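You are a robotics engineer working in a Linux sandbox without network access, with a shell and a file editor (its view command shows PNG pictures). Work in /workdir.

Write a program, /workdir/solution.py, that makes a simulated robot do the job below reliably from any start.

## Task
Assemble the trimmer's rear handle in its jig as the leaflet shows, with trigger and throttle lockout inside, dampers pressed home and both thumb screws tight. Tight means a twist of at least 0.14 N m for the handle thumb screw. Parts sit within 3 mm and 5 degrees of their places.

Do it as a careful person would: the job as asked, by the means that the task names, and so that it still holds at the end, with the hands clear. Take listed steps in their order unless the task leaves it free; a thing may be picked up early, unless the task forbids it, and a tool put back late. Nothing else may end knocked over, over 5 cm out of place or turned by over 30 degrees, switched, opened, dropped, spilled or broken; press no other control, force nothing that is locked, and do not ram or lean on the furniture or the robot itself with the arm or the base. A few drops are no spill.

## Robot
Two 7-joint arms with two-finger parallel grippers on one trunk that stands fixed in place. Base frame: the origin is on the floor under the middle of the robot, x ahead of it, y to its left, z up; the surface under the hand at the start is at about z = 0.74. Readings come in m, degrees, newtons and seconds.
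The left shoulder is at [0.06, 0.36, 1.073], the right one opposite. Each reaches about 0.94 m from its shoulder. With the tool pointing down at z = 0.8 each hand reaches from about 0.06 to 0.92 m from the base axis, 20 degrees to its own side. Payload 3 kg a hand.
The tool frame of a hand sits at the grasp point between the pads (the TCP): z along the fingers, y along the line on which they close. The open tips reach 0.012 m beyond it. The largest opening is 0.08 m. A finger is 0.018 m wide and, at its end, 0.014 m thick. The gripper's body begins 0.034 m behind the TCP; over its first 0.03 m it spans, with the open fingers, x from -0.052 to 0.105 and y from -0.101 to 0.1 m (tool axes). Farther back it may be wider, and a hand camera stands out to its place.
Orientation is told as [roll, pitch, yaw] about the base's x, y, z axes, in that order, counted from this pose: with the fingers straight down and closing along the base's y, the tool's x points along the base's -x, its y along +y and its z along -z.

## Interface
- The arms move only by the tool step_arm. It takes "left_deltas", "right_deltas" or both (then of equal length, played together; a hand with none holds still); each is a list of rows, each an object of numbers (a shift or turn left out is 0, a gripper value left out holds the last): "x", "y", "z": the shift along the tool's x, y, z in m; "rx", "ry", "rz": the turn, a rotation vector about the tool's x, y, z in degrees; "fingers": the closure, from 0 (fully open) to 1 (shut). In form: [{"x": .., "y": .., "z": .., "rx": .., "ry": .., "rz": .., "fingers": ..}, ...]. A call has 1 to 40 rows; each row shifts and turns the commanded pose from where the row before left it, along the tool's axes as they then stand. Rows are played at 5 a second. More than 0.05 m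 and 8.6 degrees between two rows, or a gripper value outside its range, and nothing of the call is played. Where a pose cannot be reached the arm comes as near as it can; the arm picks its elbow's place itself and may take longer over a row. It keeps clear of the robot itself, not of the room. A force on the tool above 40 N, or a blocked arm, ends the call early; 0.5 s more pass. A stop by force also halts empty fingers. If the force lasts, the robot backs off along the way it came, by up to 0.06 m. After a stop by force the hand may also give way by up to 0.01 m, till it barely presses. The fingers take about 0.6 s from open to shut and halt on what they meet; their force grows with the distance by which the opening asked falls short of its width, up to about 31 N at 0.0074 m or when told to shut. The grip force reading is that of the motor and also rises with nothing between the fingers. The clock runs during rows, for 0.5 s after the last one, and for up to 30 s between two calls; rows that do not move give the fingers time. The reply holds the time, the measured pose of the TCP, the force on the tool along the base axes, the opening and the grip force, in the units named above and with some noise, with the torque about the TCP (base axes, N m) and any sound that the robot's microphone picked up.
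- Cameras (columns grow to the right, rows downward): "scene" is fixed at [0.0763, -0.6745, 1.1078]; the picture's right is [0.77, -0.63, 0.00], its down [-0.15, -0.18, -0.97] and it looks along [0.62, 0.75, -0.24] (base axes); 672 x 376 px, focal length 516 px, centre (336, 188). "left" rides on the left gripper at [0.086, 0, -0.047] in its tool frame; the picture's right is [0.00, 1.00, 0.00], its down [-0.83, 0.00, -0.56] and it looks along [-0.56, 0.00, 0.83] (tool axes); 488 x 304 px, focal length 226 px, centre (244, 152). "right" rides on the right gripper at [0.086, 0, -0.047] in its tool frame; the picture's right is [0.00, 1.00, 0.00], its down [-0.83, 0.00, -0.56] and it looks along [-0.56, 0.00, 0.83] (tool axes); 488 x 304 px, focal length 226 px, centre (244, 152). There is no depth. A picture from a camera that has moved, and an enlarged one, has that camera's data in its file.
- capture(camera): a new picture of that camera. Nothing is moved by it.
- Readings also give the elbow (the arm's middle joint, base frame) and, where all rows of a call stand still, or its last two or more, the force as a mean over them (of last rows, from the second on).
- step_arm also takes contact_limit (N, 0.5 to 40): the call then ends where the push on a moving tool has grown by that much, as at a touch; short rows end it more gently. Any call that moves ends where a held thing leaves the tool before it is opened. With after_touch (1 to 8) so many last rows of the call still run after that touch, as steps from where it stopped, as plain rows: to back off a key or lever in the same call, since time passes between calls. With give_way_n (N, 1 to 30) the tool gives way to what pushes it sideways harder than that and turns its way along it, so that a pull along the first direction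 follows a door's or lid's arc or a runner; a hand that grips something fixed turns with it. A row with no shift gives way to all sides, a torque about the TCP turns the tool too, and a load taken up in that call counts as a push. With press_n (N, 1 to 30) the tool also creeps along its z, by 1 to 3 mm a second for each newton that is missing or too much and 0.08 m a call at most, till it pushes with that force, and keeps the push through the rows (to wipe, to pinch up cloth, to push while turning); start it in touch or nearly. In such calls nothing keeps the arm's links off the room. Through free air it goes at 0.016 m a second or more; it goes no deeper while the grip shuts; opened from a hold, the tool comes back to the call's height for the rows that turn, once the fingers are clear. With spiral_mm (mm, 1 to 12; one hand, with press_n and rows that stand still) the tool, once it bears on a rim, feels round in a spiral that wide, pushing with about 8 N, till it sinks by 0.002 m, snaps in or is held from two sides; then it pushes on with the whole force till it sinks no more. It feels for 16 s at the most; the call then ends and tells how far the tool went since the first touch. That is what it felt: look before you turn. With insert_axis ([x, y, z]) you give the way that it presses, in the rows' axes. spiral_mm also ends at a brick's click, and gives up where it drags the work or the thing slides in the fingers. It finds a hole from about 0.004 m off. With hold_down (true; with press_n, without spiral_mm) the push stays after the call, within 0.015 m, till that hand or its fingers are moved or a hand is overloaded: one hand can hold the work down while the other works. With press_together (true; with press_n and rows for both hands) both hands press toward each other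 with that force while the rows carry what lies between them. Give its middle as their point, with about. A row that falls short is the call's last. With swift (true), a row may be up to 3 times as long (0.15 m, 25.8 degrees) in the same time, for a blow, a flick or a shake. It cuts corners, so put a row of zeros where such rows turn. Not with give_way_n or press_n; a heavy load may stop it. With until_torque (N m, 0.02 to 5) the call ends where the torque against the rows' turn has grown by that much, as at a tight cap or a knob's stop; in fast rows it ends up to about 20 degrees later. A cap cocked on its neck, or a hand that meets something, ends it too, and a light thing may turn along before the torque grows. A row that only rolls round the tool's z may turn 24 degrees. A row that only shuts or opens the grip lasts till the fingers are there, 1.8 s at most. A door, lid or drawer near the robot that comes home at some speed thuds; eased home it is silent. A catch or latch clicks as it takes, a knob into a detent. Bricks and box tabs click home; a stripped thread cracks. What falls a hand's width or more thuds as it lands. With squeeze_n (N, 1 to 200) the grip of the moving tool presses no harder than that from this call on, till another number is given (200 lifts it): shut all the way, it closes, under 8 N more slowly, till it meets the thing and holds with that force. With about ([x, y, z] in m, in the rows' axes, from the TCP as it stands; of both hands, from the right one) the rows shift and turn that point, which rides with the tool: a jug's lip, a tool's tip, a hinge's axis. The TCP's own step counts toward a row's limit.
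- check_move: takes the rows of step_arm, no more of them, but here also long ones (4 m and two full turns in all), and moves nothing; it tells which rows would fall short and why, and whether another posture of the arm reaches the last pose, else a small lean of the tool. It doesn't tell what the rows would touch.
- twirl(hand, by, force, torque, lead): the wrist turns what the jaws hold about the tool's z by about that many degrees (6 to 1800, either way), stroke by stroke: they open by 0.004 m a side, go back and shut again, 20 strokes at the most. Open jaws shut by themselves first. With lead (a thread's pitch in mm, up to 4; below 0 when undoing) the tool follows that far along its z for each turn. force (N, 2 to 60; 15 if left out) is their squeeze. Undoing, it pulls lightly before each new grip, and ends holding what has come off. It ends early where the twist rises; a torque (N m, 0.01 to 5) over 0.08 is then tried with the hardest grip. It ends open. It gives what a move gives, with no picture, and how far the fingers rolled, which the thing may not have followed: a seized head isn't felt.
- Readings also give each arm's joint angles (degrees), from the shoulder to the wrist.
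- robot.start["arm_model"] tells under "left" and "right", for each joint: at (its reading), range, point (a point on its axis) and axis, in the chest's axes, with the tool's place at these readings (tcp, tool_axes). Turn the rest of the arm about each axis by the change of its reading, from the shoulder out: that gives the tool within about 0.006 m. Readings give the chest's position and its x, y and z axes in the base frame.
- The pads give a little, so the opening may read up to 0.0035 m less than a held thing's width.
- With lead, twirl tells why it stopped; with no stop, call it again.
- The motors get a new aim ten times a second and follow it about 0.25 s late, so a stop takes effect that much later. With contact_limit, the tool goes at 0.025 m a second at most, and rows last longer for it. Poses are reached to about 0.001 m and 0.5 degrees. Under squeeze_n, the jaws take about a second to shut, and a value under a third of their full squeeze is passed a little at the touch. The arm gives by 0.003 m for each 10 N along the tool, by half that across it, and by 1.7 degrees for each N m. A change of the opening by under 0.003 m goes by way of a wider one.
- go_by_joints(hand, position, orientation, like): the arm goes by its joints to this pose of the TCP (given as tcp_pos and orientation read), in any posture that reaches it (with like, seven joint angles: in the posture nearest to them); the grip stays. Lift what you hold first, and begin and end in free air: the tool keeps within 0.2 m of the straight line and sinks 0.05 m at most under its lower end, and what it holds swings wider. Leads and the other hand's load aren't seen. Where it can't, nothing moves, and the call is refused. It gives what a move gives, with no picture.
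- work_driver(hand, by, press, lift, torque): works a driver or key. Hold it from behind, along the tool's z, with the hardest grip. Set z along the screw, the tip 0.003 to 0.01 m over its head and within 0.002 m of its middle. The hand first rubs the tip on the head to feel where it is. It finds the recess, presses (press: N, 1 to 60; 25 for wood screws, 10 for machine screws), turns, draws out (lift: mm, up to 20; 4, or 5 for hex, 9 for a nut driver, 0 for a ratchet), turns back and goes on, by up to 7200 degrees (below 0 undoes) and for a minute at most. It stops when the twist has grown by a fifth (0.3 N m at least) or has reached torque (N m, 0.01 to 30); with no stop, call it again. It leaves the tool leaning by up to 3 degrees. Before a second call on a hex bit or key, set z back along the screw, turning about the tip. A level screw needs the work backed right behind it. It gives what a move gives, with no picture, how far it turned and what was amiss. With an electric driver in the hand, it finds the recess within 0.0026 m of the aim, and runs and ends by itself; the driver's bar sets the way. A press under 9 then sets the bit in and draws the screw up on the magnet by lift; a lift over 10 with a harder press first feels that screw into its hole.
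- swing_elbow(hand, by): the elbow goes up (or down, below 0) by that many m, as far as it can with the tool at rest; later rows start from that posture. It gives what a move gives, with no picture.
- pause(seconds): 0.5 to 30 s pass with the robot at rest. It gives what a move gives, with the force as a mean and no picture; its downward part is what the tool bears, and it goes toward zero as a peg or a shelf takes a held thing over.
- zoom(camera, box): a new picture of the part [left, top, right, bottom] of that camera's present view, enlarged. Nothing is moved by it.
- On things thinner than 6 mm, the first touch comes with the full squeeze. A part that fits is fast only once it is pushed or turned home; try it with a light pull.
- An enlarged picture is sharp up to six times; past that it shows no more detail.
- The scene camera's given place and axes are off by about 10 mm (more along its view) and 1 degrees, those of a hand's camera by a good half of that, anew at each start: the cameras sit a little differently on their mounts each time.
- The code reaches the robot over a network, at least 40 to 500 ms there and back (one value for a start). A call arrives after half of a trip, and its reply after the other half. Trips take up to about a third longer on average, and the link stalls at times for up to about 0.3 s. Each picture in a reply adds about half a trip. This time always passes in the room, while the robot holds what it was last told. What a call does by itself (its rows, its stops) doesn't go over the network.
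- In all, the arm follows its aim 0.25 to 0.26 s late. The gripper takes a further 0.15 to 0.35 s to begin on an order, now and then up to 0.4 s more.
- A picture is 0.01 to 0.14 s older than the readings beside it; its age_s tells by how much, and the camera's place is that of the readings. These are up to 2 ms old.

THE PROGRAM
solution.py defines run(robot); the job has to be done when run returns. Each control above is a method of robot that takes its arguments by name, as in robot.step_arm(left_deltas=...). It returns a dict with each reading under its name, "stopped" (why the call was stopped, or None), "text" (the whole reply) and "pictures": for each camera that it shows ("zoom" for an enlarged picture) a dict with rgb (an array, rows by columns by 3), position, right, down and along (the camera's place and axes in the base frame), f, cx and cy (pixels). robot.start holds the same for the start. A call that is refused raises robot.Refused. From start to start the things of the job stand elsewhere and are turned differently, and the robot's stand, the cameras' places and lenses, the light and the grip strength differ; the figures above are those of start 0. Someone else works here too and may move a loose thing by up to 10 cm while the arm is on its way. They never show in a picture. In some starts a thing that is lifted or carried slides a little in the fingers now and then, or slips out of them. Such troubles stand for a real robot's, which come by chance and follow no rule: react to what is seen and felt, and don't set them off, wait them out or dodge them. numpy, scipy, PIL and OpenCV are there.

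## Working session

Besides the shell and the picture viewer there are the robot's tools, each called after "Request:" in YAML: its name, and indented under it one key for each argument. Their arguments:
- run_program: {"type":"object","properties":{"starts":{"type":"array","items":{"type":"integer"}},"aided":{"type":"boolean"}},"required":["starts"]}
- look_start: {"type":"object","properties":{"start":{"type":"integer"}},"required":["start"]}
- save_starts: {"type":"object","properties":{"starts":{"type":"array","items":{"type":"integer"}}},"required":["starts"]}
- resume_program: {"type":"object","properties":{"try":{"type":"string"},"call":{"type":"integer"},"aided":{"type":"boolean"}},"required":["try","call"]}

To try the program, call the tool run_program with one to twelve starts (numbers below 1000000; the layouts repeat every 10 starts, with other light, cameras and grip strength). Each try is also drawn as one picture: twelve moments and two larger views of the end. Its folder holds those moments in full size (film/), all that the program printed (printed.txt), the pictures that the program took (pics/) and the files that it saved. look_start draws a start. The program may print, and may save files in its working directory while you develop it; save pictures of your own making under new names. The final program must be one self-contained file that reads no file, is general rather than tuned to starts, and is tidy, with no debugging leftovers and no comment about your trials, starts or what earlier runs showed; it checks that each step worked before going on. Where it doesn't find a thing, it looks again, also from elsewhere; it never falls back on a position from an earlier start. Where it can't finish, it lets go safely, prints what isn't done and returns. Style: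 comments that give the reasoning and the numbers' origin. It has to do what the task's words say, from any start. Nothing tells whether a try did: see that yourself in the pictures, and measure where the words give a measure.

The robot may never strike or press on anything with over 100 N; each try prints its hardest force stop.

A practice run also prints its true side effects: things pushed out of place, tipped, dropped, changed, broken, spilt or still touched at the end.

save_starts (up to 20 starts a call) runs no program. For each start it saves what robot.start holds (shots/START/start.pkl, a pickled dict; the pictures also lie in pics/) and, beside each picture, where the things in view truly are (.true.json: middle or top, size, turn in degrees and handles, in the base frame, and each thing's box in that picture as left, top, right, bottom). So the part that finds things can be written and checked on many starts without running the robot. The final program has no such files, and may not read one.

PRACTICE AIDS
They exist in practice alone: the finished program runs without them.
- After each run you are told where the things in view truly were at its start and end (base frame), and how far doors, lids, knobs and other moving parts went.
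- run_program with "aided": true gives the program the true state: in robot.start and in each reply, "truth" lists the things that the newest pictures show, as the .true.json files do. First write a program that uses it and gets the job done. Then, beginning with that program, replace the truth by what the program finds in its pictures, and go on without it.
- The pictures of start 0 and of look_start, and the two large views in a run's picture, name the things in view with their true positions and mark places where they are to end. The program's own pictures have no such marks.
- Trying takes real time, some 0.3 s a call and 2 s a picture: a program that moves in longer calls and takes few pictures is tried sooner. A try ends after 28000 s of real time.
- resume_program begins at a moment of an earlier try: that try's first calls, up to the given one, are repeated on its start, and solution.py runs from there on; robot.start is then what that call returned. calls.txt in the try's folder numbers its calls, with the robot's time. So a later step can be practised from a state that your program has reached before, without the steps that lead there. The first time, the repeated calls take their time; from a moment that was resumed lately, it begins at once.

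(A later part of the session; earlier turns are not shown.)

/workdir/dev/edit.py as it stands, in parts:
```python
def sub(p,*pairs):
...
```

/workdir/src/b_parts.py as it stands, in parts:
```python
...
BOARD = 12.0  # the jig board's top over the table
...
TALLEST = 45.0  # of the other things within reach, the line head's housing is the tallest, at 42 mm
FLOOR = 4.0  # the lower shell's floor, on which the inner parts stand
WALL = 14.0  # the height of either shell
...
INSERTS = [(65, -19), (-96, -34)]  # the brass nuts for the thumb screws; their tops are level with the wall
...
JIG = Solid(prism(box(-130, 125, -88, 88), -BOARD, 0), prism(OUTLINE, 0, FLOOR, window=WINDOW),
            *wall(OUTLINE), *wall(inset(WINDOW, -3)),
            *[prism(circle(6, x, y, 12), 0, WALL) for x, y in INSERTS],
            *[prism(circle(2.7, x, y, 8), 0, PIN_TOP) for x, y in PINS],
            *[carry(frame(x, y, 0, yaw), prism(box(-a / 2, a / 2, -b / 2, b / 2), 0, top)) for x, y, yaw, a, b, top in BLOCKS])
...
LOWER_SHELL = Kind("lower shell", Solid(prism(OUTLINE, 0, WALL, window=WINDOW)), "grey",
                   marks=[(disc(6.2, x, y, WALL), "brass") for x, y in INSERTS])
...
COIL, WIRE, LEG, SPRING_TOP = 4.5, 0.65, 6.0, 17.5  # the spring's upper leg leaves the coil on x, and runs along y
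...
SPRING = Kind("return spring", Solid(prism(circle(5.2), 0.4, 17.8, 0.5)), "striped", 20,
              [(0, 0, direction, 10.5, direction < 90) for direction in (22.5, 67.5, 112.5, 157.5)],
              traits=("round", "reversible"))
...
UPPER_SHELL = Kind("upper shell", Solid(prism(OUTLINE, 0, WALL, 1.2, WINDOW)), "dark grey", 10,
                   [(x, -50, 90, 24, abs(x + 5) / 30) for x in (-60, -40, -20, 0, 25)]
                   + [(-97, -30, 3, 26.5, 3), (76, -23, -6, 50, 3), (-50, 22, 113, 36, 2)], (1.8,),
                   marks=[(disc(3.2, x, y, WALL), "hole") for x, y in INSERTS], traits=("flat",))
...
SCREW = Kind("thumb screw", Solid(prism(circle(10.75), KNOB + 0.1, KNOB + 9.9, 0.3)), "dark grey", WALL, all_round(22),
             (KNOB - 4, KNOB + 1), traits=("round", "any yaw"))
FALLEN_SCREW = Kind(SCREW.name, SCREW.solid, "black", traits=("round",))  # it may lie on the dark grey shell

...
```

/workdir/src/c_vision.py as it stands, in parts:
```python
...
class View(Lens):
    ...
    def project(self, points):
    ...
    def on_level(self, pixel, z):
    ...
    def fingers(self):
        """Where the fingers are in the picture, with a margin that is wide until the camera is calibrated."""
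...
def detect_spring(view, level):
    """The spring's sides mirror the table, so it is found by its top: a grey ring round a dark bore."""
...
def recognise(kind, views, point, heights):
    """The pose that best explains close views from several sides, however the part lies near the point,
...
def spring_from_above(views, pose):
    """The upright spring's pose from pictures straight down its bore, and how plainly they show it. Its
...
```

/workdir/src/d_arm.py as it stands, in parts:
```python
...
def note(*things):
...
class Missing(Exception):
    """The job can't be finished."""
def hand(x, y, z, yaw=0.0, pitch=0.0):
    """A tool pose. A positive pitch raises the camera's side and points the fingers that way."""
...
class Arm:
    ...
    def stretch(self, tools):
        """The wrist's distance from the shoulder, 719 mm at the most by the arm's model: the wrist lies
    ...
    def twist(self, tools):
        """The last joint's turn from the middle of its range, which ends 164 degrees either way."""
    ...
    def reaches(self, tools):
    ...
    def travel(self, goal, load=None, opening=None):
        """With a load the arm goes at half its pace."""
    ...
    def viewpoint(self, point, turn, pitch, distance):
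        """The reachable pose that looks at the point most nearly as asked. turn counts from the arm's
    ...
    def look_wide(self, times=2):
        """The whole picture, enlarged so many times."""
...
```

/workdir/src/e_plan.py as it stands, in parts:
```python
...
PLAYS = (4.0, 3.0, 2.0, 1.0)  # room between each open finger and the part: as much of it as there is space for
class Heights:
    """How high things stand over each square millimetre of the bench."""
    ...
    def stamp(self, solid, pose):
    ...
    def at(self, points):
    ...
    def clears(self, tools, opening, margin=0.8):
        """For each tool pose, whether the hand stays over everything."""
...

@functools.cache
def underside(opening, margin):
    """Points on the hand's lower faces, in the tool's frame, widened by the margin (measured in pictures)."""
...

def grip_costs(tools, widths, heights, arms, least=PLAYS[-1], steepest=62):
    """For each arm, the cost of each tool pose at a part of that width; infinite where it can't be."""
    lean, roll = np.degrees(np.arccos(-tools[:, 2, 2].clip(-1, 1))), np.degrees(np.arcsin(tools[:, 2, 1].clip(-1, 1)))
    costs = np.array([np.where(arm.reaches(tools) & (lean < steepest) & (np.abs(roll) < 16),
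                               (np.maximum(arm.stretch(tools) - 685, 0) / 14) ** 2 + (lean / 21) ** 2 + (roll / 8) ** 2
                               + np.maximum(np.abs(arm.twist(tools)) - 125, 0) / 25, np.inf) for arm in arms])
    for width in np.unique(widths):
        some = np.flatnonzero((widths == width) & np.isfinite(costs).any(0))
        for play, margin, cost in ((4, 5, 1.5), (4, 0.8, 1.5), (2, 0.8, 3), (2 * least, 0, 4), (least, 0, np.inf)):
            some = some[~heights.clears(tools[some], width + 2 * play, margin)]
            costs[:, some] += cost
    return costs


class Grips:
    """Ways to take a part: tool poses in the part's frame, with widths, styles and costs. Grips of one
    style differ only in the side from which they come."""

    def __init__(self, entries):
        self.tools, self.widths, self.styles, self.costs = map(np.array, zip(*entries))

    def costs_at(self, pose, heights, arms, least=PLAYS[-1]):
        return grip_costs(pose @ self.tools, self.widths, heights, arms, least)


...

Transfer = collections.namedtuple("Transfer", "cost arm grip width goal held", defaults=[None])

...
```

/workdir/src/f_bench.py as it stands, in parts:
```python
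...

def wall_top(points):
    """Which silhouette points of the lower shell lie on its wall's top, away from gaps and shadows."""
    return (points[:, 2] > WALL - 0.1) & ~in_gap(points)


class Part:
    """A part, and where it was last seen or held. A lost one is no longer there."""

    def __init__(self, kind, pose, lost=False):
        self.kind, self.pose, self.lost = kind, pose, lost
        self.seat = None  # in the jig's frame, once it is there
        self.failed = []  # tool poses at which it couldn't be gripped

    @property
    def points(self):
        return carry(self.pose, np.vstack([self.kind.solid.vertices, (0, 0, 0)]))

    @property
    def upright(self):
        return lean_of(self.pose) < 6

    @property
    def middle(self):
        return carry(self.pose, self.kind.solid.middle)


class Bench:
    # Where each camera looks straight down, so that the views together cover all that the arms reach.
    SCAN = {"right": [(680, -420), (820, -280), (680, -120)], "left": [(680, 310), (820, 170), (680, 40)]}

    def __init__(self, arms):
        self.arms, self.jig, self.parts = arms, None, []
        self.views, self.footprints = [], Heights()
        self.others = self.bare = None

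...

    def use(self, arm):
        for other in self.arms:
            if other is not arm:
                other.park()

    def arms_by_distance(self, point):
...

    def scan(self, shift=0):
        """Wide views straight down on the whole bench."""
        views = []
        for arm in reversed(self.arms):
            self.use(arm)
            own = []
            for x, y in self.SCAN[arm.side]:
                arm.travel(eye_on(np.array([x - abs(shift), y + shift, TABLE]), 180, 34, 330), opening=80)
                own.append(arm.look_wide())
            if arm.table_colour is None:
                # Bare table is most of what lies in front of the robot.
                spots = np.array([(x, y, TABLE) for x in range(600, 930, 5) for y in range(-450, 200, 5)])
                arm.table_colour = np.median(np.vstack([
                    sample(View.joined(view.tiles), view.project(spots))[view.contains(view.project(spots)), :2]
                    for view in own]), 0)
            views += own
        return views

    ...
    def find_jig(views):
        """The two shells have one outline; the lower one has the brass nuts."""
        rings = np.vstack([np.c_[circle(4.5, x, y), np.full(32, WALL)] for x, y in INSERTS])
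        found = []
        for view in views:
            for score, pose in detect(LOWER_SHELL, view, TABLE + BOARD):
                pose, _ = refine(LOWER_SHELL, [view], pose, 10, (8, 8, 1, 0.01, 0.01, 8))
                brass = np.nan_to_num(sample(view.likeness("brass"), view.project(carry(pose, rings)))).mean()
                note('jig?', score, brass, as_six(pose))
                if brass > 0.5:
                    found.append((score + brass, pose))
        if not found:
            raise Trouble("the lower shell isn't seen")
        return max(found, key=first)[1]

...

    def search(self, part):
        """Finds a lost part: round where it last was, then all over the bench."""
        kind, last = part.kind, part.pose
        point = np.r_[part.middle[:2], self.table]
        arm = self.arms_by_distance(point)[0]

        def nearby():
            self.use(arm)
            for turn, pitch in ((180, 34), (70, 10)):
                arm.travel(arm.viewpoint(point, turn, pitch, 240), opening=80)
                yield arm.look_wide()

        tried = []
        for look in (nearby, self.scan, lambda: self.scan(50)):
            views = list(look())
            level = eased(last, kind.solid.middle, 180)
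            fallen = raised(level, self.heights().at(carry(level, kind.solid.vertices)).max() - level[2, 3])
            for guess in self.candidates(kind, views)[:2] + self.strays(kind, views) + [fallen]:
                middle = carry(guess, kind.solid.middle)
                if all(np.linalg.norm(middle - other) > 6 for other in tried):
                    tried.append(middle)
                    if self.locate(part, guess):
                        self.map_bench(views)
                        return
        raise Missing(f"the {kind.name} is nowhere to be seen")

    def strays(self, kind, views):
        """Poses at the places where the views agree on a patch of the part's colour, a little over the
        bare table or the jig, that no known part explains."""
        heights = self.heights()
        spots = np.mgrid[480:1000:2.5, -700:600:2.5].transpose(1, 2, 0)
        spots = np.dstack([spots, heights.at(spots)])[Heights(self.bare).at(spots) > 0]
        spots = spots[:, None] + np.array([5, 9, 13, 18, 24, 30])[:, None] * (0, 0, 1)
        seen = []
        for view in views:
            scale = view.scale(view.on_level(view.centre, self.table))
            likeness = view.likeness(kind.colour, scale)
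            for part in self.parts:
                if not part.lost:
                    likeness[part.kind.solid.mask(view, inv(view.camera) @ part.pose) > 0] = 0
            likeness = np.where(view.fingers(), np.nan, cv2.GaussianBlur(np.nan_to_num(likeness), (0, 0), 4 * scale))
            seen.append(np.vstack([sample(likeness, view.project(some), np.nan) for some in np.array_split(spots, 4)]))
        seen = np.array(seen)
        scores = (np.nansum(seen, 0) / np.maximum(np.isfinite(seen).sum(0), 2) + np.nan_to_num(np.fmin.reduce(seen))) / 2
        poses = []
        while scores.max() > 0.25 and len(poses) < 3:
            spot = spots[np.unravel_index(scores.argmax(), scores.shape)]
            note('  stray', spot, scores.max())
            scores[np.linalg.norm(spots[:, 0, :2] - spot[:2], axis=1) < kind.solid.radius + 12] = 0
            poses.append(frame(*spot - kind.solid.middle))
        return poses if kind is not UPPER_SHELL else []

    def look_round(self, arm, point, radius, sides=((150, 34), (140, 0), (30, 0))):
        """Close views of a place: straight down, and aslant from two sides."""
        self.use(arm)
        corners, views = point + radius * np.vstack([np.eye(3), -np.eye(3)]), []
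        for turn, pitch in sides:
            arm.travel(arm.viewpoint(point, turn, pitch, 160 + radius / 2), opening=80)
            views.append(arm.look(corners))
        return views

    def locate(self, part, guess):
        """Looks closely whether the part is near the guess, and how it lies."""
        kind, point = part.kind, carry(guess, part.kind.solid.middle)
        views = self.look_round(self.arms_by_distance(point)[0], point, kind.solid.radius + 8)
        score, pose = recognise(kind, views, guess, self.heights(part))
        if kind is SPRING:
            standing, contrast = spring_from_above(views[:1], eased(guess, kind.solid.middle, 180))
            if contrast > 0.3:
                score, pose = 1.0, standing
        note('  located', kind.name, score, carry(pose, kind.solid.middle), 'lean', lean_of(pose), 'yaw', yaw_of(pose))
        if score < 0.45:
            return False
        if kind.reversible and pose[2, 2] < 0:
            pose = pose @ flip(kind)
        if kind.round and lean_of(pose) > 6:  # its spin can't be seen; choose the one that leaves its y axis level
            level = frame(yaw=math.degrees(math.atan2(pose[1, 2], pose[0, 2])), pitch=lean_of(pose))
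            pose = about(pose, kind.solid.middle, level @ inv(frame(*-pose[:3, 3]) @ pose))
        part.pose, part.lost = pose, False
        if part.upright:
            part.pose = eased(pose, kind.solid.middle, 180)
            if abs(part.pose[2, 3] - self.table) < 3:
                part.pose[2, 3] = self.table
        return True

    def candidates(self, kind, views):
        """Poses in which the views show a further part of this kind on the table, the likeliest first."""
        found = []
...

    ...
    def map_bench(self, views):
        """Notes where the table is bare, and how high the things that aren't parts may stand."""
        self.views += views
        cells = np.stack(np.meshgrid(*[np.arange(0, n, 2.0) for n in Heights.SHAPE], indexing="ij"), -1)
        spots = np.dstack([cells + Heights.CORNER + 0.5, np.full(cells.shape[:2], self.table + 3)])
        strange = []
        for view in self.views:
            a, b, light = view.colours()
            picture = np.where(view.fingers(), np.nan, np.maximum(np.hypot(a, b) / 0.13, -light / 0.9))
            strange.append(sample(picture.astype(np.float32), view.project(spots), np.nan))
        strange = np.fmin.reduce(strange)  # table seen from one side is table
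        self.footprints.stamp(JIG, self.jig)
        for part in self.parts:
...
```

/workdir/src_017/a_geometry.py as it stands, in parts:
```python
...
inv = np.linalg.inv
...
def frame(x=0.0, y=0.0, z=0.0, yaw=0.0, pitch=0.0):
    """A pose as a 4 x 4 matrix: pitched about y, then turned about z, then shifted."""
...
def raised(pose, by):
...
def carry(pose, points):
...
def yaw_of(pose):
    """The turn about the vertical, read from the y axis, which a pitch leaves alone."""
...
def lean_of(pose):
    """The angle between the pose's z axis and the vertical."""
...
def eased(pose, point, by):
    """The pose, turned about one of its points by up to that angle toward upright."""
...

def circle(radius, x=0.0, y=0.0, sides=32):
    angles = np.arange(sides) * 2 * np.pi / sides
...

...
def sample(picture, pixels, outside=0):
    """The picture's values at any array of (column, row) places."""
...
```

```bash
cd /workdir/dev; cat build.sh mk_drop.sh rec.py drop.py lib.py rs.py edit.py n.sh truth.py; ls; ls ../runs; nproc
```

```text
#!/bin/sh
cd /workdir; cat src/[a-z]_*.py > solution.py
for f in "$@"; do cat dev/$f.py >> solution.py; done
python3 -m py_compile solution.py && wc -l solution.py
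#!/bin/sh
# mk_drop.sh "kinds" "modes"
/workdir/dev/build.sh rec drop; echo "_KINDS='$1'.split(','); _MODES='$2'.split(',')" >> /workdir/solution.py


# ---- development only: records every reply, view and fit
import pickle as _pk, time as _tm, traceback as _tb, sys as _sys
_run=run; _VIEWS=[]; _FITS=[]; _JOB=[]; _REC=[]
class _Rec:
    def __init__(s,robot): s._r=robot; s.start=robot.start; s.Refused=robot.Refused; s.log=[]
    def __getattr__(s,name):
        def f(**k):
            try: r=getattr(s._r,name)(**k)
            except s._r.Refused as e: s.log.append((name,k,str(e))); raise
            s.log.append((name,k,r)); return r
        return f
_vi=View.__init__
def _vinit(s,arm,tiles):
    _vi(s,arm,tiles); s.id=len(_VIEWS); n=len(_REC[0].log)
    _VIEWS.append((arm.side,list(range(n-len(tiles),n)),_sys._getframe(1 if _sys._getframe(1).f_code.co_name[:4]!='look' else 2).f_code.co_name))
View.__init__=_vinit
_refine=refine
_recog=recognise
def recognise(kind,views,guess,heights):
    n=len(_FITS); out=_recog(kind,views,guess,heights); del _FITS[n:]
    _FITS.append((kind.name,[v.id for v in views],guess,(),{"parts":[(p.kind.name,p.pose,p.lost) for p in _JOB[0].bench.parts]},out[::-1],"recognise")); return out
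def refine(kind,views,pose,*a,**k):
    out=_refine(kind,views,pose,*a,**k)
    _FITS.append((kind.name,[v.id for v in views],pose,a,{},out,_sys._getframe(1).f_code.co_name)); return out
_ji=Job.__init__
def _jinit(s,robot): _ji(s,robot); _JOB.append(s)
Job.__init__=_jinit
def _meta():
    j=_JOB[0]
    return dict(views=_VIEWS,fits=_FITS,jig=j.bench.jig,offsets={a.side:a.offset for a in j.arms},arms={a.side:(a.mount,None,a.table_colour) for a in j.arms},parts=[(p.kind.name,p.pose,p.seat) for p in j.bench.parts],others=j.bench.others,bare=j.bench.bare)
def run(robot):
    rec=_Rec(robot); _REC.append(rec); t=_tm.process_time()
    try: _run(rec)
    except Exception as e: print(repr(e)); note(_tb.format_exc())
    print('calls',len(rec.log),'cpu',round(_tm.process_time()-t,1))
    for n,k,r in rec.log:
        if isinstance(r,dict):
            if n!='zoom': r['pictures']={}
            for p in r.get('pictures',{}).values(): p['rgb']=cv2.imencode('.png',p['rgb'])[1]
    _pk.dump((robot.start,rec.log),open('log.pkl','wb')); _pk.dump(_meta(),open('meta.pkl','wb'))
    open('notes.txt','w').write('\n'.join(_NOTES)+'\n')
_NOTES=[]
def note(*things):
    def s(t):
        if isinstance(t,np.ndarray): return '['+' '.join(f'{v:.2f}'.rstrip('0').rstrip('.') for v in t.ravel())+']'
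        if isinstance(t,(float,np.floating)): return f'{t:.2f}'
        return str(t)
    _NOTES.append(f'{len(_REC[0].log):3d} '+' '.join(map(s,things)))


# ---- development only: lets parts fall on purpose, to practise the recovery
import random as _rnd
_bring=Job.bring; _DROPS={}
def bring(self,goal,height):
    hold=self.hold; kind=hold.part.kind; arm=hold.arm
    rng=_rnd.Random(int(1e4*self.link.robot.start['left_tcp_pos'][0])+len(_DROPS))
    if id(hold.part) not in _DROPS and kind.name in _KINDS:
        _DROPS[id(hold.part)]=1
        mode=rng.choice(_MODES)
        arm.move(raised(arm.pose,24),step=6)
        load=carry(hold.pose,kind.solid.vertices)
        if mode=='lie':
            rest=self.bench.rests(hold.part,self.bench.heights(hold.part))[0]
            p=pitch_of(arm.pose)
            opts=[hand(*rest[:2,3],TABLE+(48 if kind is not SCREW else 55),yaw,p+55 if p<15 else p-50) for yaw in range(0,360,20)]
            arm.travel(rng.choice([o for o in opts if arm.reaches(o) and arm.stretch(o)<690]),load)
            rows=[{'fingers':0.4}]
        elif mode=='way':
            rows=arm.rows(arm.route(raised(hold.tool_for(goal),height+15),load),22.5)
            k=rng.randrange(2,len(rows)); arm.play(rows[:max(0,k-39)]); rows=rows[max(0,k-39):k+1]; rows[-2]['fingers']=0.2
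        else:
            arm.travel(frame(rng.uniform(-8,8),rng.uniform(-8,8),height+rng.uniform(0,15))@hold.tool_for(goal),load); rows=[{'fingers':0.4}]
        arm.play(rows); note('DROPPED',kind.name,mode); arm.play([{'fingers':1.0},{'z':0.}])
    _bring(self,goal,height)
Job.bring=bring
import glob,pickle,sys,re,time
from PIL import Image
exec(''.join(open(f).read() for f in sorted(glob.glob('/workdir/src/[a-z]_*.py'))))
np.set_printoptions(suppress=True,linewidth=160)
def loadlog(run):
    start,log=pickle.load(open(glob.glob(f'/workdir/runs/{run}*/log.pkl')[0],'rb'))
    for n,k,r in log:
        if isinstance(r,dict):
            for p in r.get('pictures',{}).values(): p['rgb']=cv2.imdecode(p['rgb'],1)
    return start,log
class Done(Exception): pass
class Replay:
    """feeds the recorded replies back; moves are matched loosely"""
    class Refused(Exception): pass
    def __init__(s,run): s.start,s.log=loadlog(run); s.i=0
    def __getattr__(s,name):
        def f(**k):
            if s.i>=len(s.log): raise Done('log ended')
            n,kk,r=s.log[s.i]; s.i+=1
            if n!=name: raise Done(f'call {s.i}: log has {n}, asked {name}')
            if isinstance(r,str): raise s.Refused(r)
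            return r
        return f
_init=View.__init__
ALL=[]
def draw(view,items,gam=0.8):
    im=np.ascontiguousarray((255*(view.rgb/255.)**gam).astype(np.uint8))
    f=view.fingers().astype(np.uint8); im[(f>0)&(cv2.erode(f,np.ones((3,3)))==0)]=(255,0,255)
    for solid,pose in [(s,p) for k,p in items for s,_ in k.looks]:
        ic=inv(view.camera)@pose; p,n=solid.silhouette(view,ic,int(65*solid.radius**.5))
        for x,y in np.round(view.pixels(carry(ic,p))).astype(int): im[y,x]=(0,255,255)
    return np.ascontiguousarray(im[::-1,::-1])
def sheet(ims,out,cols=4):
    h=max(i.shape[0] for i in ims); w=max(i.shape[1] for i in ims); W=np.zeros((h*((len(ims)+cols-1)//cols),w*cols,3),np.uint8)
    for k,im in enumerate(ims): W[k//cols*h:k//cols*h+im.shape[0],k%cols*w:k%cols*w+im.shape[1]]=im
    Image.fromarray(W).save('/workdir/pics/'+out+'.png')
KINDS={k.name:k for k in [LOWER_SHELL]+[k for k,_ in STEPS]}
class Run:
    """a recorded run's views and fits, rebuilt with the present code"""
    def __init__(s,run):
        s.dir=glob.glob(f'/workdir/runs/{run}*/')[0]
        s.start,s.log=pickle.load(open(s.dir+'log.pkl','rb')); s.meta=m=pickle.load(open(s.dir+'meta.pkl','rb'))
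        class R: start=s.start
        s.job=j=Job(R); j.jig=j.bench.jig=m['jig']; s.fits=m['fits']; s.cache={}
        for a in j.arms: a.mount,_,a.table_colour=m['arms'][a.side]; a.calibrated=True
        for a in j.arms: a.offset=m.get('offsets',{}).get(a.side,np.zeros(3))
    def view(s,i):
        if i not in s.cache:
            side,idx,_=s.meta['views'][i]; s.job.link.reply=next((e[2] for e in s.log[idx[-1]::-1] if isinstance(e[2],dict) and 'left_tcp_pos' in e[2]),s.start)
            tiles=[dict(s.log[k][2]['pictures']['zoom']) for k in idx]
            for t in tiles: t['rgb']=cv2.imdecode(t['rgb'],1)
            it=iter(tiles); s.job.link.call=lambda *a,**k:{'pictures':{'zoom':next(it)}}
            s.cache[i]=V=View(s.job.arms[side=='left'],[s.log[k][1]['box'] for k in idx]); V.call=idx[-1]; V.rgb=View.joined([t['rgb'] for t in tiles]); V.who=_
        return s.cache[i]
def label(im,t): cv2.putText(im,t,(3,14),0,0.5,(255,255,255),2); cv2.putText(im,t,(3,14),0,0.5,(0,0,0),1); return im
# rs.py RUN lo-hi [n]: the recognise fits' views with overlays
from lib import *
r=Run(sys.argv[1]); lo,hi=map(int,sys.argv[2].split('-')); ims=[]
for name,vs,p0,a,k,(p,share),who in r.fits:
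    if who=='recognise' and lo<=r.meta['views'][vs[0]][1][-1]<=hi:
        for v in vs:
            V=r.view(v); ims.append(label(cv2.resize(draw(V,[(KINDS[name],p)],0.7),(488,304),interpolation=cv2.INTER_AREA),f'{V.call} v{v} {share:.2f} lean {lean_of(p):.0f}'))
sheet(ims[:int(sys.argv[3]) if len(sys.argv)>3 else 12],'a',3)
def sub(p,*pairs):
    p='/workdir/src/'+p if '/' not in p else p
    s=open(p).read()
    for a,b in zip(pairs[::2],pairs[1::2]):
        assert s.count(a)==1,(p,a,s.count(a))
        s=s.replace(a,b)
    open(p,'w').write(s)
def between(p,a,b,new):
    p='/workdir/src/'+p
    s=open(p).read(); assert s.count(a)==1,(a,s.count(a)); i=s.index(a); j=s.index(b,i) if b else len(s)
    open(p,'w').write(s[:i]+new+s[j:])
#!/bin/sh
# n.sh RUN pattern
for f in /workdir/runs/$1*/notes.txt; do echo "== $f"; grep -v '^  File\|^    [a-z~^]\|Traceback' $f | grep -E "$2" | cut -c1-${3:-170}; done
# truth.py RUN name lo-hi : the true state of things with that name over the calls
import pickle,sys,glob
start,log=pickle.load(open(glob.glob(f'/workdir/runs/{sys.argv[1]}*/log.pkl')[0],'rb'))
lo,hi=map(int,sys.argv[3].split('-')) if len(sys.argv)>3 else (0,9999)
last=None
for i,(n,k,r) in enumerate(log):
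    if lo<=i+1<=hi and isinstance(r,dict) and 'truth' in r:
        T=r['truth']; T=T if isinstance(T,list) else T.get('things',T)
        s=sorted((*[round(1000*v) for v in t['centre']],t.get('yaw'),t.get('tilt')) for t in T if sys.argv[2] in t['name'])
        if s and s!=last: print(i+1,n,r.get('time_s',''),s); last=s
V7.pkl
ba.py
ba2.py
base.py
build.sh
cal.py
cal7.npy
drop.py
edit.py
geo.py
lib.py
lifts.py
meta_tmp.pkl
mk_drop.sh
n.sh
o1.py
o2.py
o3.py
o4.py
o5.py
py
rec.py
remeta.py
rs.py
s2.py
s3.py
s4.py
s5.py
s6.py
shape.py
sheet.py
show.py
slips.py
sweep.npy
t1.py
t10.py
t11.py
t12.py
t13.py
t14.py
t15.py
t16.py
t17.py
t18.py
t19.py
t2.py
t20.py
t21.py
t22.py
t23.py
t24.py
t25.py
t26.py
t3.py
t30.py
t4.py
t5.py
t6.py
t7.py
t8.py
t9.py
truth.py
yawgrip.py
002_start1
003_start0
004_start0
005_start0
006_start7
007_start7
008_start7
009_start7
010_start0
010_start2
010_start5
011_start0
012_start0
012_start1
012_start3
012_start4
013_start0
013_start3
013_start4
014_start3
014_start5
015_start0
016_start0
017_start1
017_start2
017_start3
017_start5
017_start6
017_start7
017_start8
017_start9
018_start1
018_start2
018_start3
2
```

```bash
cd /workdir/dev; cat > e1.py <<'EOF'
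from edit import *
# ---- planning
between('e_plan.py','def grip_costs(','class Grips:','''def grip_costs(tools, widths, heights, arms, least=PLAYS[-1]):
    """For each arm, the cost of each tool pose at a part of that width; infinite where it can't be."""
    lean = np.degrees(np.arccos(-tools[:, 2, 2].clip(-1, 1)))
    costs = np.array([np.where(arm.reaches(tools) & (lean < 62), (np.maximum(arm.stretch(tools) - 685, 0) / 14) ** 2
                               + (lean / 21) ** 2 + np.maximum(np.abs(arm.twist(tools)) - 125, 0) / 25, np.inf)
                      for arm in arms])
    for width in np.unique(widths):
        some = np.flatnonzero((widths == width) & np.isfinite(costs).any(0))
        for play, margin, cost in ((4, 5, 1.5), (4, 0.8, 1.5), (2, 0.8, 3), (2 * least, 0, 4), (least, 0, np.inf)):
            some = some[~heights.clears(tools[some], width + 2 * play, margin)]
            costs[:, some] += cost
    return costs


''')
between('e_plan.py','@functools.cache\ndef toppled_grips','Transfer = ','''def pinch_lines(kind, pose):
    """The lines across which a part that lies or leans can be pinched: (point, direction, width, cost)."""
    middle = kind.solid.middle[2]
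    grips = kind.grips
    if kind.round:  # the diameter that lies level
        grips = [(0, 0, math.degrees(math.atan2(pose[2, 1], pose[2, 0])) + 90, grips[0][3], 0)]
    lines = [((x, y, middle), frame(yaw=direction)[:3, 0], width, min(cost, 3)) for x, y, direction, width, cost in grips]
    if kind is not UPPER_SHELL:  # from its foot to its top
        lines += [((x, y, middle), (0, 0, 1), 2 * (kind.solid.height - middle), 1) for x, y, *_ in grips[:1 + kind.flat]]
    return [(carry(pose, point), pose[:3, :3] @ direction, width, cost) for point, direction, width, cost in lines]


def toppled_grips(kind, pose):
    """Grips on a part that lies or leans: tool poses, the part's poses in the tool's frame, widths, costs.
    The fingers always close level, and so turn a part that lies askew between them until it is square."""
    edges = kind.solid.vertices[kind.solid.edges[:, :2]]
    outline = np.unique(np.linspace(edges[:, 0], edges[:, 1], 9).reshape(-1, 3).round(), axis=0)
    entries = []
    for point, direction, width, cost in pinch_lines(kind, pose):
        askew, heading = math.degrees(math.asin(np.clip(direction[2], -1, 1))), math.degrees(math.atan2(*direction[1::-1]))
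        if abs(askew) > 36:
            continue
        line = frame(*point, heading)
        squared = line @ frame(pitch=askew) @ inv(line) @ pose
        spread = 3 * round(abs(direction[2]) * 6)  # how much wider a part some 18 mm high is while askew
        for side, pitch, depth, aside in itertools.product((-90, 90), range(-42, 61, 6), (-2, 2, 5.5, 8.5, 11, 14), (0, -4, 4)):
            tool = hand(*point, heading + side, pitch) @ frame(aside, 0, -depth)
            held = inv(tool) @ squared
            x, y, z = carry(held, outline).T
            between = (np.abs(x) < 9.5) & (z < 12)
            pinched = z[between & (np.abs(y) > width / 2 - 1.2)]
            # The pads must have 3.5 mm of it; nothing wider may lie between them, and nothing reach the palm.
            if len(pinched) and pinched.min() < 8.5 + 3 * kind.round and np.abs(y[between]).max() < width / 2 + 1.5 and z.min() > -29:
                entries.append((tool, held, width + spread, cost + (askew / 12) ** 2 + (max(depth, 0) / 6) ** 2 + abs(aside) / 4))
    return [np.array(column) for column in zip(*entries)]


def righting(kind, helds):
    """For each pose of a part in the fingers, how best to leave it on the table: cost, and the tool's
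    pitch and height. It falls upright by itself from a lean of 18 degrees, since even the spring only
    topples from 27 on, and a flat part from 40. Short of that, less lean is still a step forward."""
    pitches = np.arange(-42, 61, 6)
    tools = np.array([hand(0, 0, 0, 0, pitch) for pitch in pitches])
    ups = np.einsum("pj,gjk->gpk", tools[:, 2], helds)  # the vertical in the part's frame, and its origin's height
    lean = np.degrees(np.arccos((np.abs(ups[..., 2]) if kind.reversible else ups[..., 2]).clip(-1, 1)))
    low = (ups[..., :3] @ kind.points.T).min(2) + ups[..., 3]
    height = np.maximum(-low, 3 - (tools[:, 2, :3] @ underside(32, 0).T).min(1))
    if kind is SCREW:  # it is left lying, on its tip and the knob's rim
        lean = np.abs(lean - SCREW_LEAN) + 0.5 * np.maximum(lean - SCREW_LEAN, 0)
    costs = np.minimum(4 * (lean / (40 if kind.flat else 18)) ** 2, 20 + lean / 4) + (height + low) / 3 + (pitches / 21) ** 2
    best = costs.argmin(1)
    return costs.min(1), pitches[best], height[np.arange(len(best)), best]


''')
sub('b_parts.py','''FALLEN_SCREW =''','''SCREW_LEAN = 66.0  # when it lies on its tip and the knob's rim
FALLEN_SCREW =''')
# ---- bench
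between('f_bench.py','class Part:','class Bench:','''class Part:
    """A part, and where it was last seen or held."""

    def __init__(self, kind, pose, lost=False):
        self.kind, self.pose = kind, pose
        self.guise = FALLEN_SCREW if kind is SCREW else kind  # what is looked for once it is lost
        self.lost = lost  # it is no longer there
        self.upright = True  # it stands squarely on the table, the board or its seat
        self.seat, self.done = None, False  # its seat in the jig's frame once it is there; whether that is checked
        self.failed = []  # tool poses at which it couldn't be gripped

    @property
    def points(self):
        return carry(self.pose, self.kind.points)

    @property
    def middle(self):
        return carry(self.pose, self.kind.solid.middle)

    def mask(self, view):
        return self.kind.solid.mask(view, inv(view.camera) @ self.pose)


''')
sub('f_bench.py','self.views, self.footprints = [], Heights()\n        self.others = self.bare = None','self.footprints, self.strangeness = Heights(), []\n        self.others = self.bare = None',
 '''    def use(self, arm):''','''    @property
    def known(self):
        return [part for part in self.parts if not part.lost]

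    def use(self, arm):''',
 'def scan(self, shift=0):','def scan(self, shift=0, times=2):','own.append(arm.look_wide())','own.append(arm.look_wide(times))',
 '''            for part in self.parts:
                if not part.lost:
                    explained |= part.kind.solid.mask(view, inv(view.camera) @ part.pose)
''','''            for part in self.known:
                explained |= part.mask(view)
''',
 '''        self.views += views
''','',
 '''        strange = []
        for view in self.views:''','''        for view in views:''',
 '''            strange.append(sample(picture.astype(np.float32), view.project(spots), np.nan))
        strange = np.fmin.reduce(strange)  # table seen from one side is table
''','''            self.strangeness.append(sample(picture.astype(np.float32), view.project(spots), np.nan))
        strange = np.fmin.reduce(self.strangeness)  # table seen from one side is table
''',
 '''        for part in self.parts:
            if not part.lost:
                self.footprints.stamp(part.kind.solid, part.pose)
''','''        for part in self.known:
            self.footprints.stamp(part.kind.solid, part.pose)
''',
 '''        for part in self.parts:
            if part is not without and not part.lost:
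''','''        for part in self.known:
            if part is not without:
''')
between('f_bench.py','    def search(self, part):','    def look_round(','''    def conceal(self, views):
        """Marks in the views the known things, each under the colour of what it might be taken for."""
        for view in views:
            masks = {"dark grey": LOWER_SHELL.solid.mask(view, inv(view.camera) @ self.jig)}
            for part in self.known:
                masks[part.guise.colour] = masks.get(part.guise.colour, 0) | part.mask(view)
            view.explained = {colour: cv2.dilate(mask, np.ones((5, 5))) > 0 for colour, mask in masks.items()}
        return views

    def search(self, part):
        """Finds a lost part: round where it last was, then all over the bench."""
        kind, last = part.kind, np.r_[part.middle[:2], self.table + 15]
        arm = self.arms_by_distance(last)[0]
        times = 4 if kind is SPRING else 2  # its turns show only when it is much enlarged

        def nearby():
            self.use(arm)
            for turn, pitch in ((180, 34), (70, 16)):
                arm.travel(arm.viewpoint(last, turn, pitch, 240), opening=80)
                yield arm.look_wide(times)

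        tried = []
        for look in (nearby, lambda: self.scan(0, times), lambda: self.scan(50, times)):
            views = list(look())
            points = [carry(pose, kind.solid.middle) for pose in self.candidates(kind, views)[:2]]
            for point in points + self.strays(part.guise, self.conceal(views), last) + [last]:
                if all(np.linalg.norm(point - other) > 4 + 0.2 * kind.solid.radius for other, _, _ in tried):
                    tried.append((point, *self.locate(part, point)))
                    if tried[-1][1] > PLAIN:
                        break
            _, score, pose = max(tried, key=operator.itemgetter(1))
            if score > PLAIN:
                break
        if score < FAINT:
            raise Missing(f"the {kind.name} is nowhere to be seen")
        self.settle(part, pose)
        self.map_bench(views)

    def strays(self, kind, views, last):
        """The places where the views agree on a patch of the part's colour that nothing known explains,
        a little over the table or the jig. Those near its last place and on bare ground count most."""
        ground = np.mgrid[480:1000:2.5, -700:600:2.5].reshape(2, -1).T
        ground = ground[Heights(self.others).at(ground) < self.table + TALLEST + 1]
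        ground = np.c_[ground, Heights().stamp(JIG, self.jig).at(ground).clip(self.table, self.jig[2, 3])]
        rises = np.array([5, 9, 13, 18, 24, 31, 39])
        spots, seen = ground[:, None] + rises[:, None] * (0, 0, 1), []
        for view in views:
            scale = view.scale(view.on_level(view.centre, self.table))
            likeness = cv2.GaussianBlur(np.nan_to_num(view.likeness(kind.colour, scale)), (0, 0), 0.35 * kind.solid.radius * scale)
            likeness[view.fingers()] = np.nan
            seen.append(np.vstack([sample(likeness, view.project(some), np.nan) for some in np.array_split(spots, 4)]))
        scores = (np.nansum(seen, 0) / np.maximum(np.isfinite(seen).sum(0), 2) + np.nan_to_num(np.fmin.reduce(seen))) / 2
        weights = (0.6 + 0.4 * Heights(self.bare).at(ground)) * (0.6 + 0.4 * np.exp(-np.linalg.norm(ground - last, axis=1) / 200))
        scores *= weights[:, None] * (1 - rises / 400)
        points = []
        while scores.max() > 0.12 and len(points) < 4:
            points.append(spots[np.unravel_index(scores.argmax(), scores.shape)])
            note('  stray', points[-1], scores.max())
            scores[np.linalg.norm(ground[:, :2] - points[-1][:2], axis=1) < kind.solid.radius + 8] = 0
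        return points

''')
between('f_bench.py','    def locate(self, part, guess):','    def candidates(','''    def locate(self, part, point):
        """Looks closely for the lost part near the point; returns how well it is seen, and its pose."""
        kind, heights = part.guise, self.heights()
        views = self.conceal(self.look_round(self.arms_by_distance(point)[0], point, 1.3 * kind.solid.radius + 8))
        score, pose = recognise(kind, views, point, heights)
        if kind is SPRING and (pose is None or score < PLAIN or abs(pose[2, 2]) > 0.95):  # no stripes show from above if it stands
            level = heights.at(circle(COIL, *point[:2])).min()
            for _, guess in detect_spring(views[0], level):
                standing, contrast = spring_from_above(views[:1], guess)
                note('  standing?', guess[:3, 3], _, contrast)
                if contrast > 0.3 and np.linalg.norm(guess[:2, 3] - point[:2]) < 15:
                    score, pose = 1.0, standing
        note('  located', kind.name, score, *(() if pose is None else (carry(pose, kind.solid.middle), 'lean', lean_of(pose), 'yaw', yaw_of(pose))))
        return score, pose

    def settle(self, part, pose):
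        """Takes up the pose in which a lost part is seen."""
        kind, heights = part.kind, self.heights()
        middle = kind.solid.middle
        if (kind.reversible or kind is SCREW) and pose[2, 2] < 0:
            pose = overturned(pose, middle)
        in_hole = min(np.linalg.norm(carry(inv(self.jig), pose[:3, 3]) - (x, y, WALL)) for x, y in INSERTS) < 6
        if kind is SCREW and not in_hole and pose[2, 3] < heights.at(circle(3, *pose[:2, 3])).min() - 6:
            pose = overturned(pose, middle)  # only the knob is seen; the shank can't be in the ground
        level = eased(pose, middle, 180)
        levels = {UPPER_SHELL: [-BOARD, WALL], SCREW: [-BOARD] + [WALL] * in_hole}.get(kind, [-BOARD, 0, FLOOR])
        drop = min((level[2, 3] - self.jig[2, 3] - z for z in levels), key=abs)
        part.upright = lean_of(pose) < (2.5 if kind is UPPER_SHELL else 5 if kind.flat else 10) and abs(drop) < 2.5
        part.pose, part.lost = raised(level, -drop) if part.upright else pose, False
        note('  settled', kind.name, part.upright, part.middle, lean_of(part.pose), drop)

''')
sub('f_bench.py','''def wall_top(points):''','''PLAIN, FAINT = 0.55, 0.4  # scores of a part that is seen for sure, and of the least that is worth a try


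def wall_top(points):''')
sub('a_geometry.py','''def circle(''','''def overturned(pose, point):
    """The pose, turned upside down about a line along its own x (which leaves the switch's knob aside)."""
    return pose @ frame(*point) @ np.diag([1.0, -1, -1, 1]) @ inv(frame(*point))


def circle(''')
EOF
./py e1.py; grep -n "flip" -A6 ../src_017/b_parts.py | head -30
```

```text
63:def flip(kind):
64-    """The half turn, in its own frame, that leaves a reversible part looking the same."""
65-    about_y = kind.solid.middle[1] > 1  # the switch's button points along y, the guide's rod along x
66-    return frame(z=kind.solid.height) @ nudge((0, 0, 0, 180 * (not about_y), 180 * about_y, 0))
67-
68-
69-def all_round(width):
```

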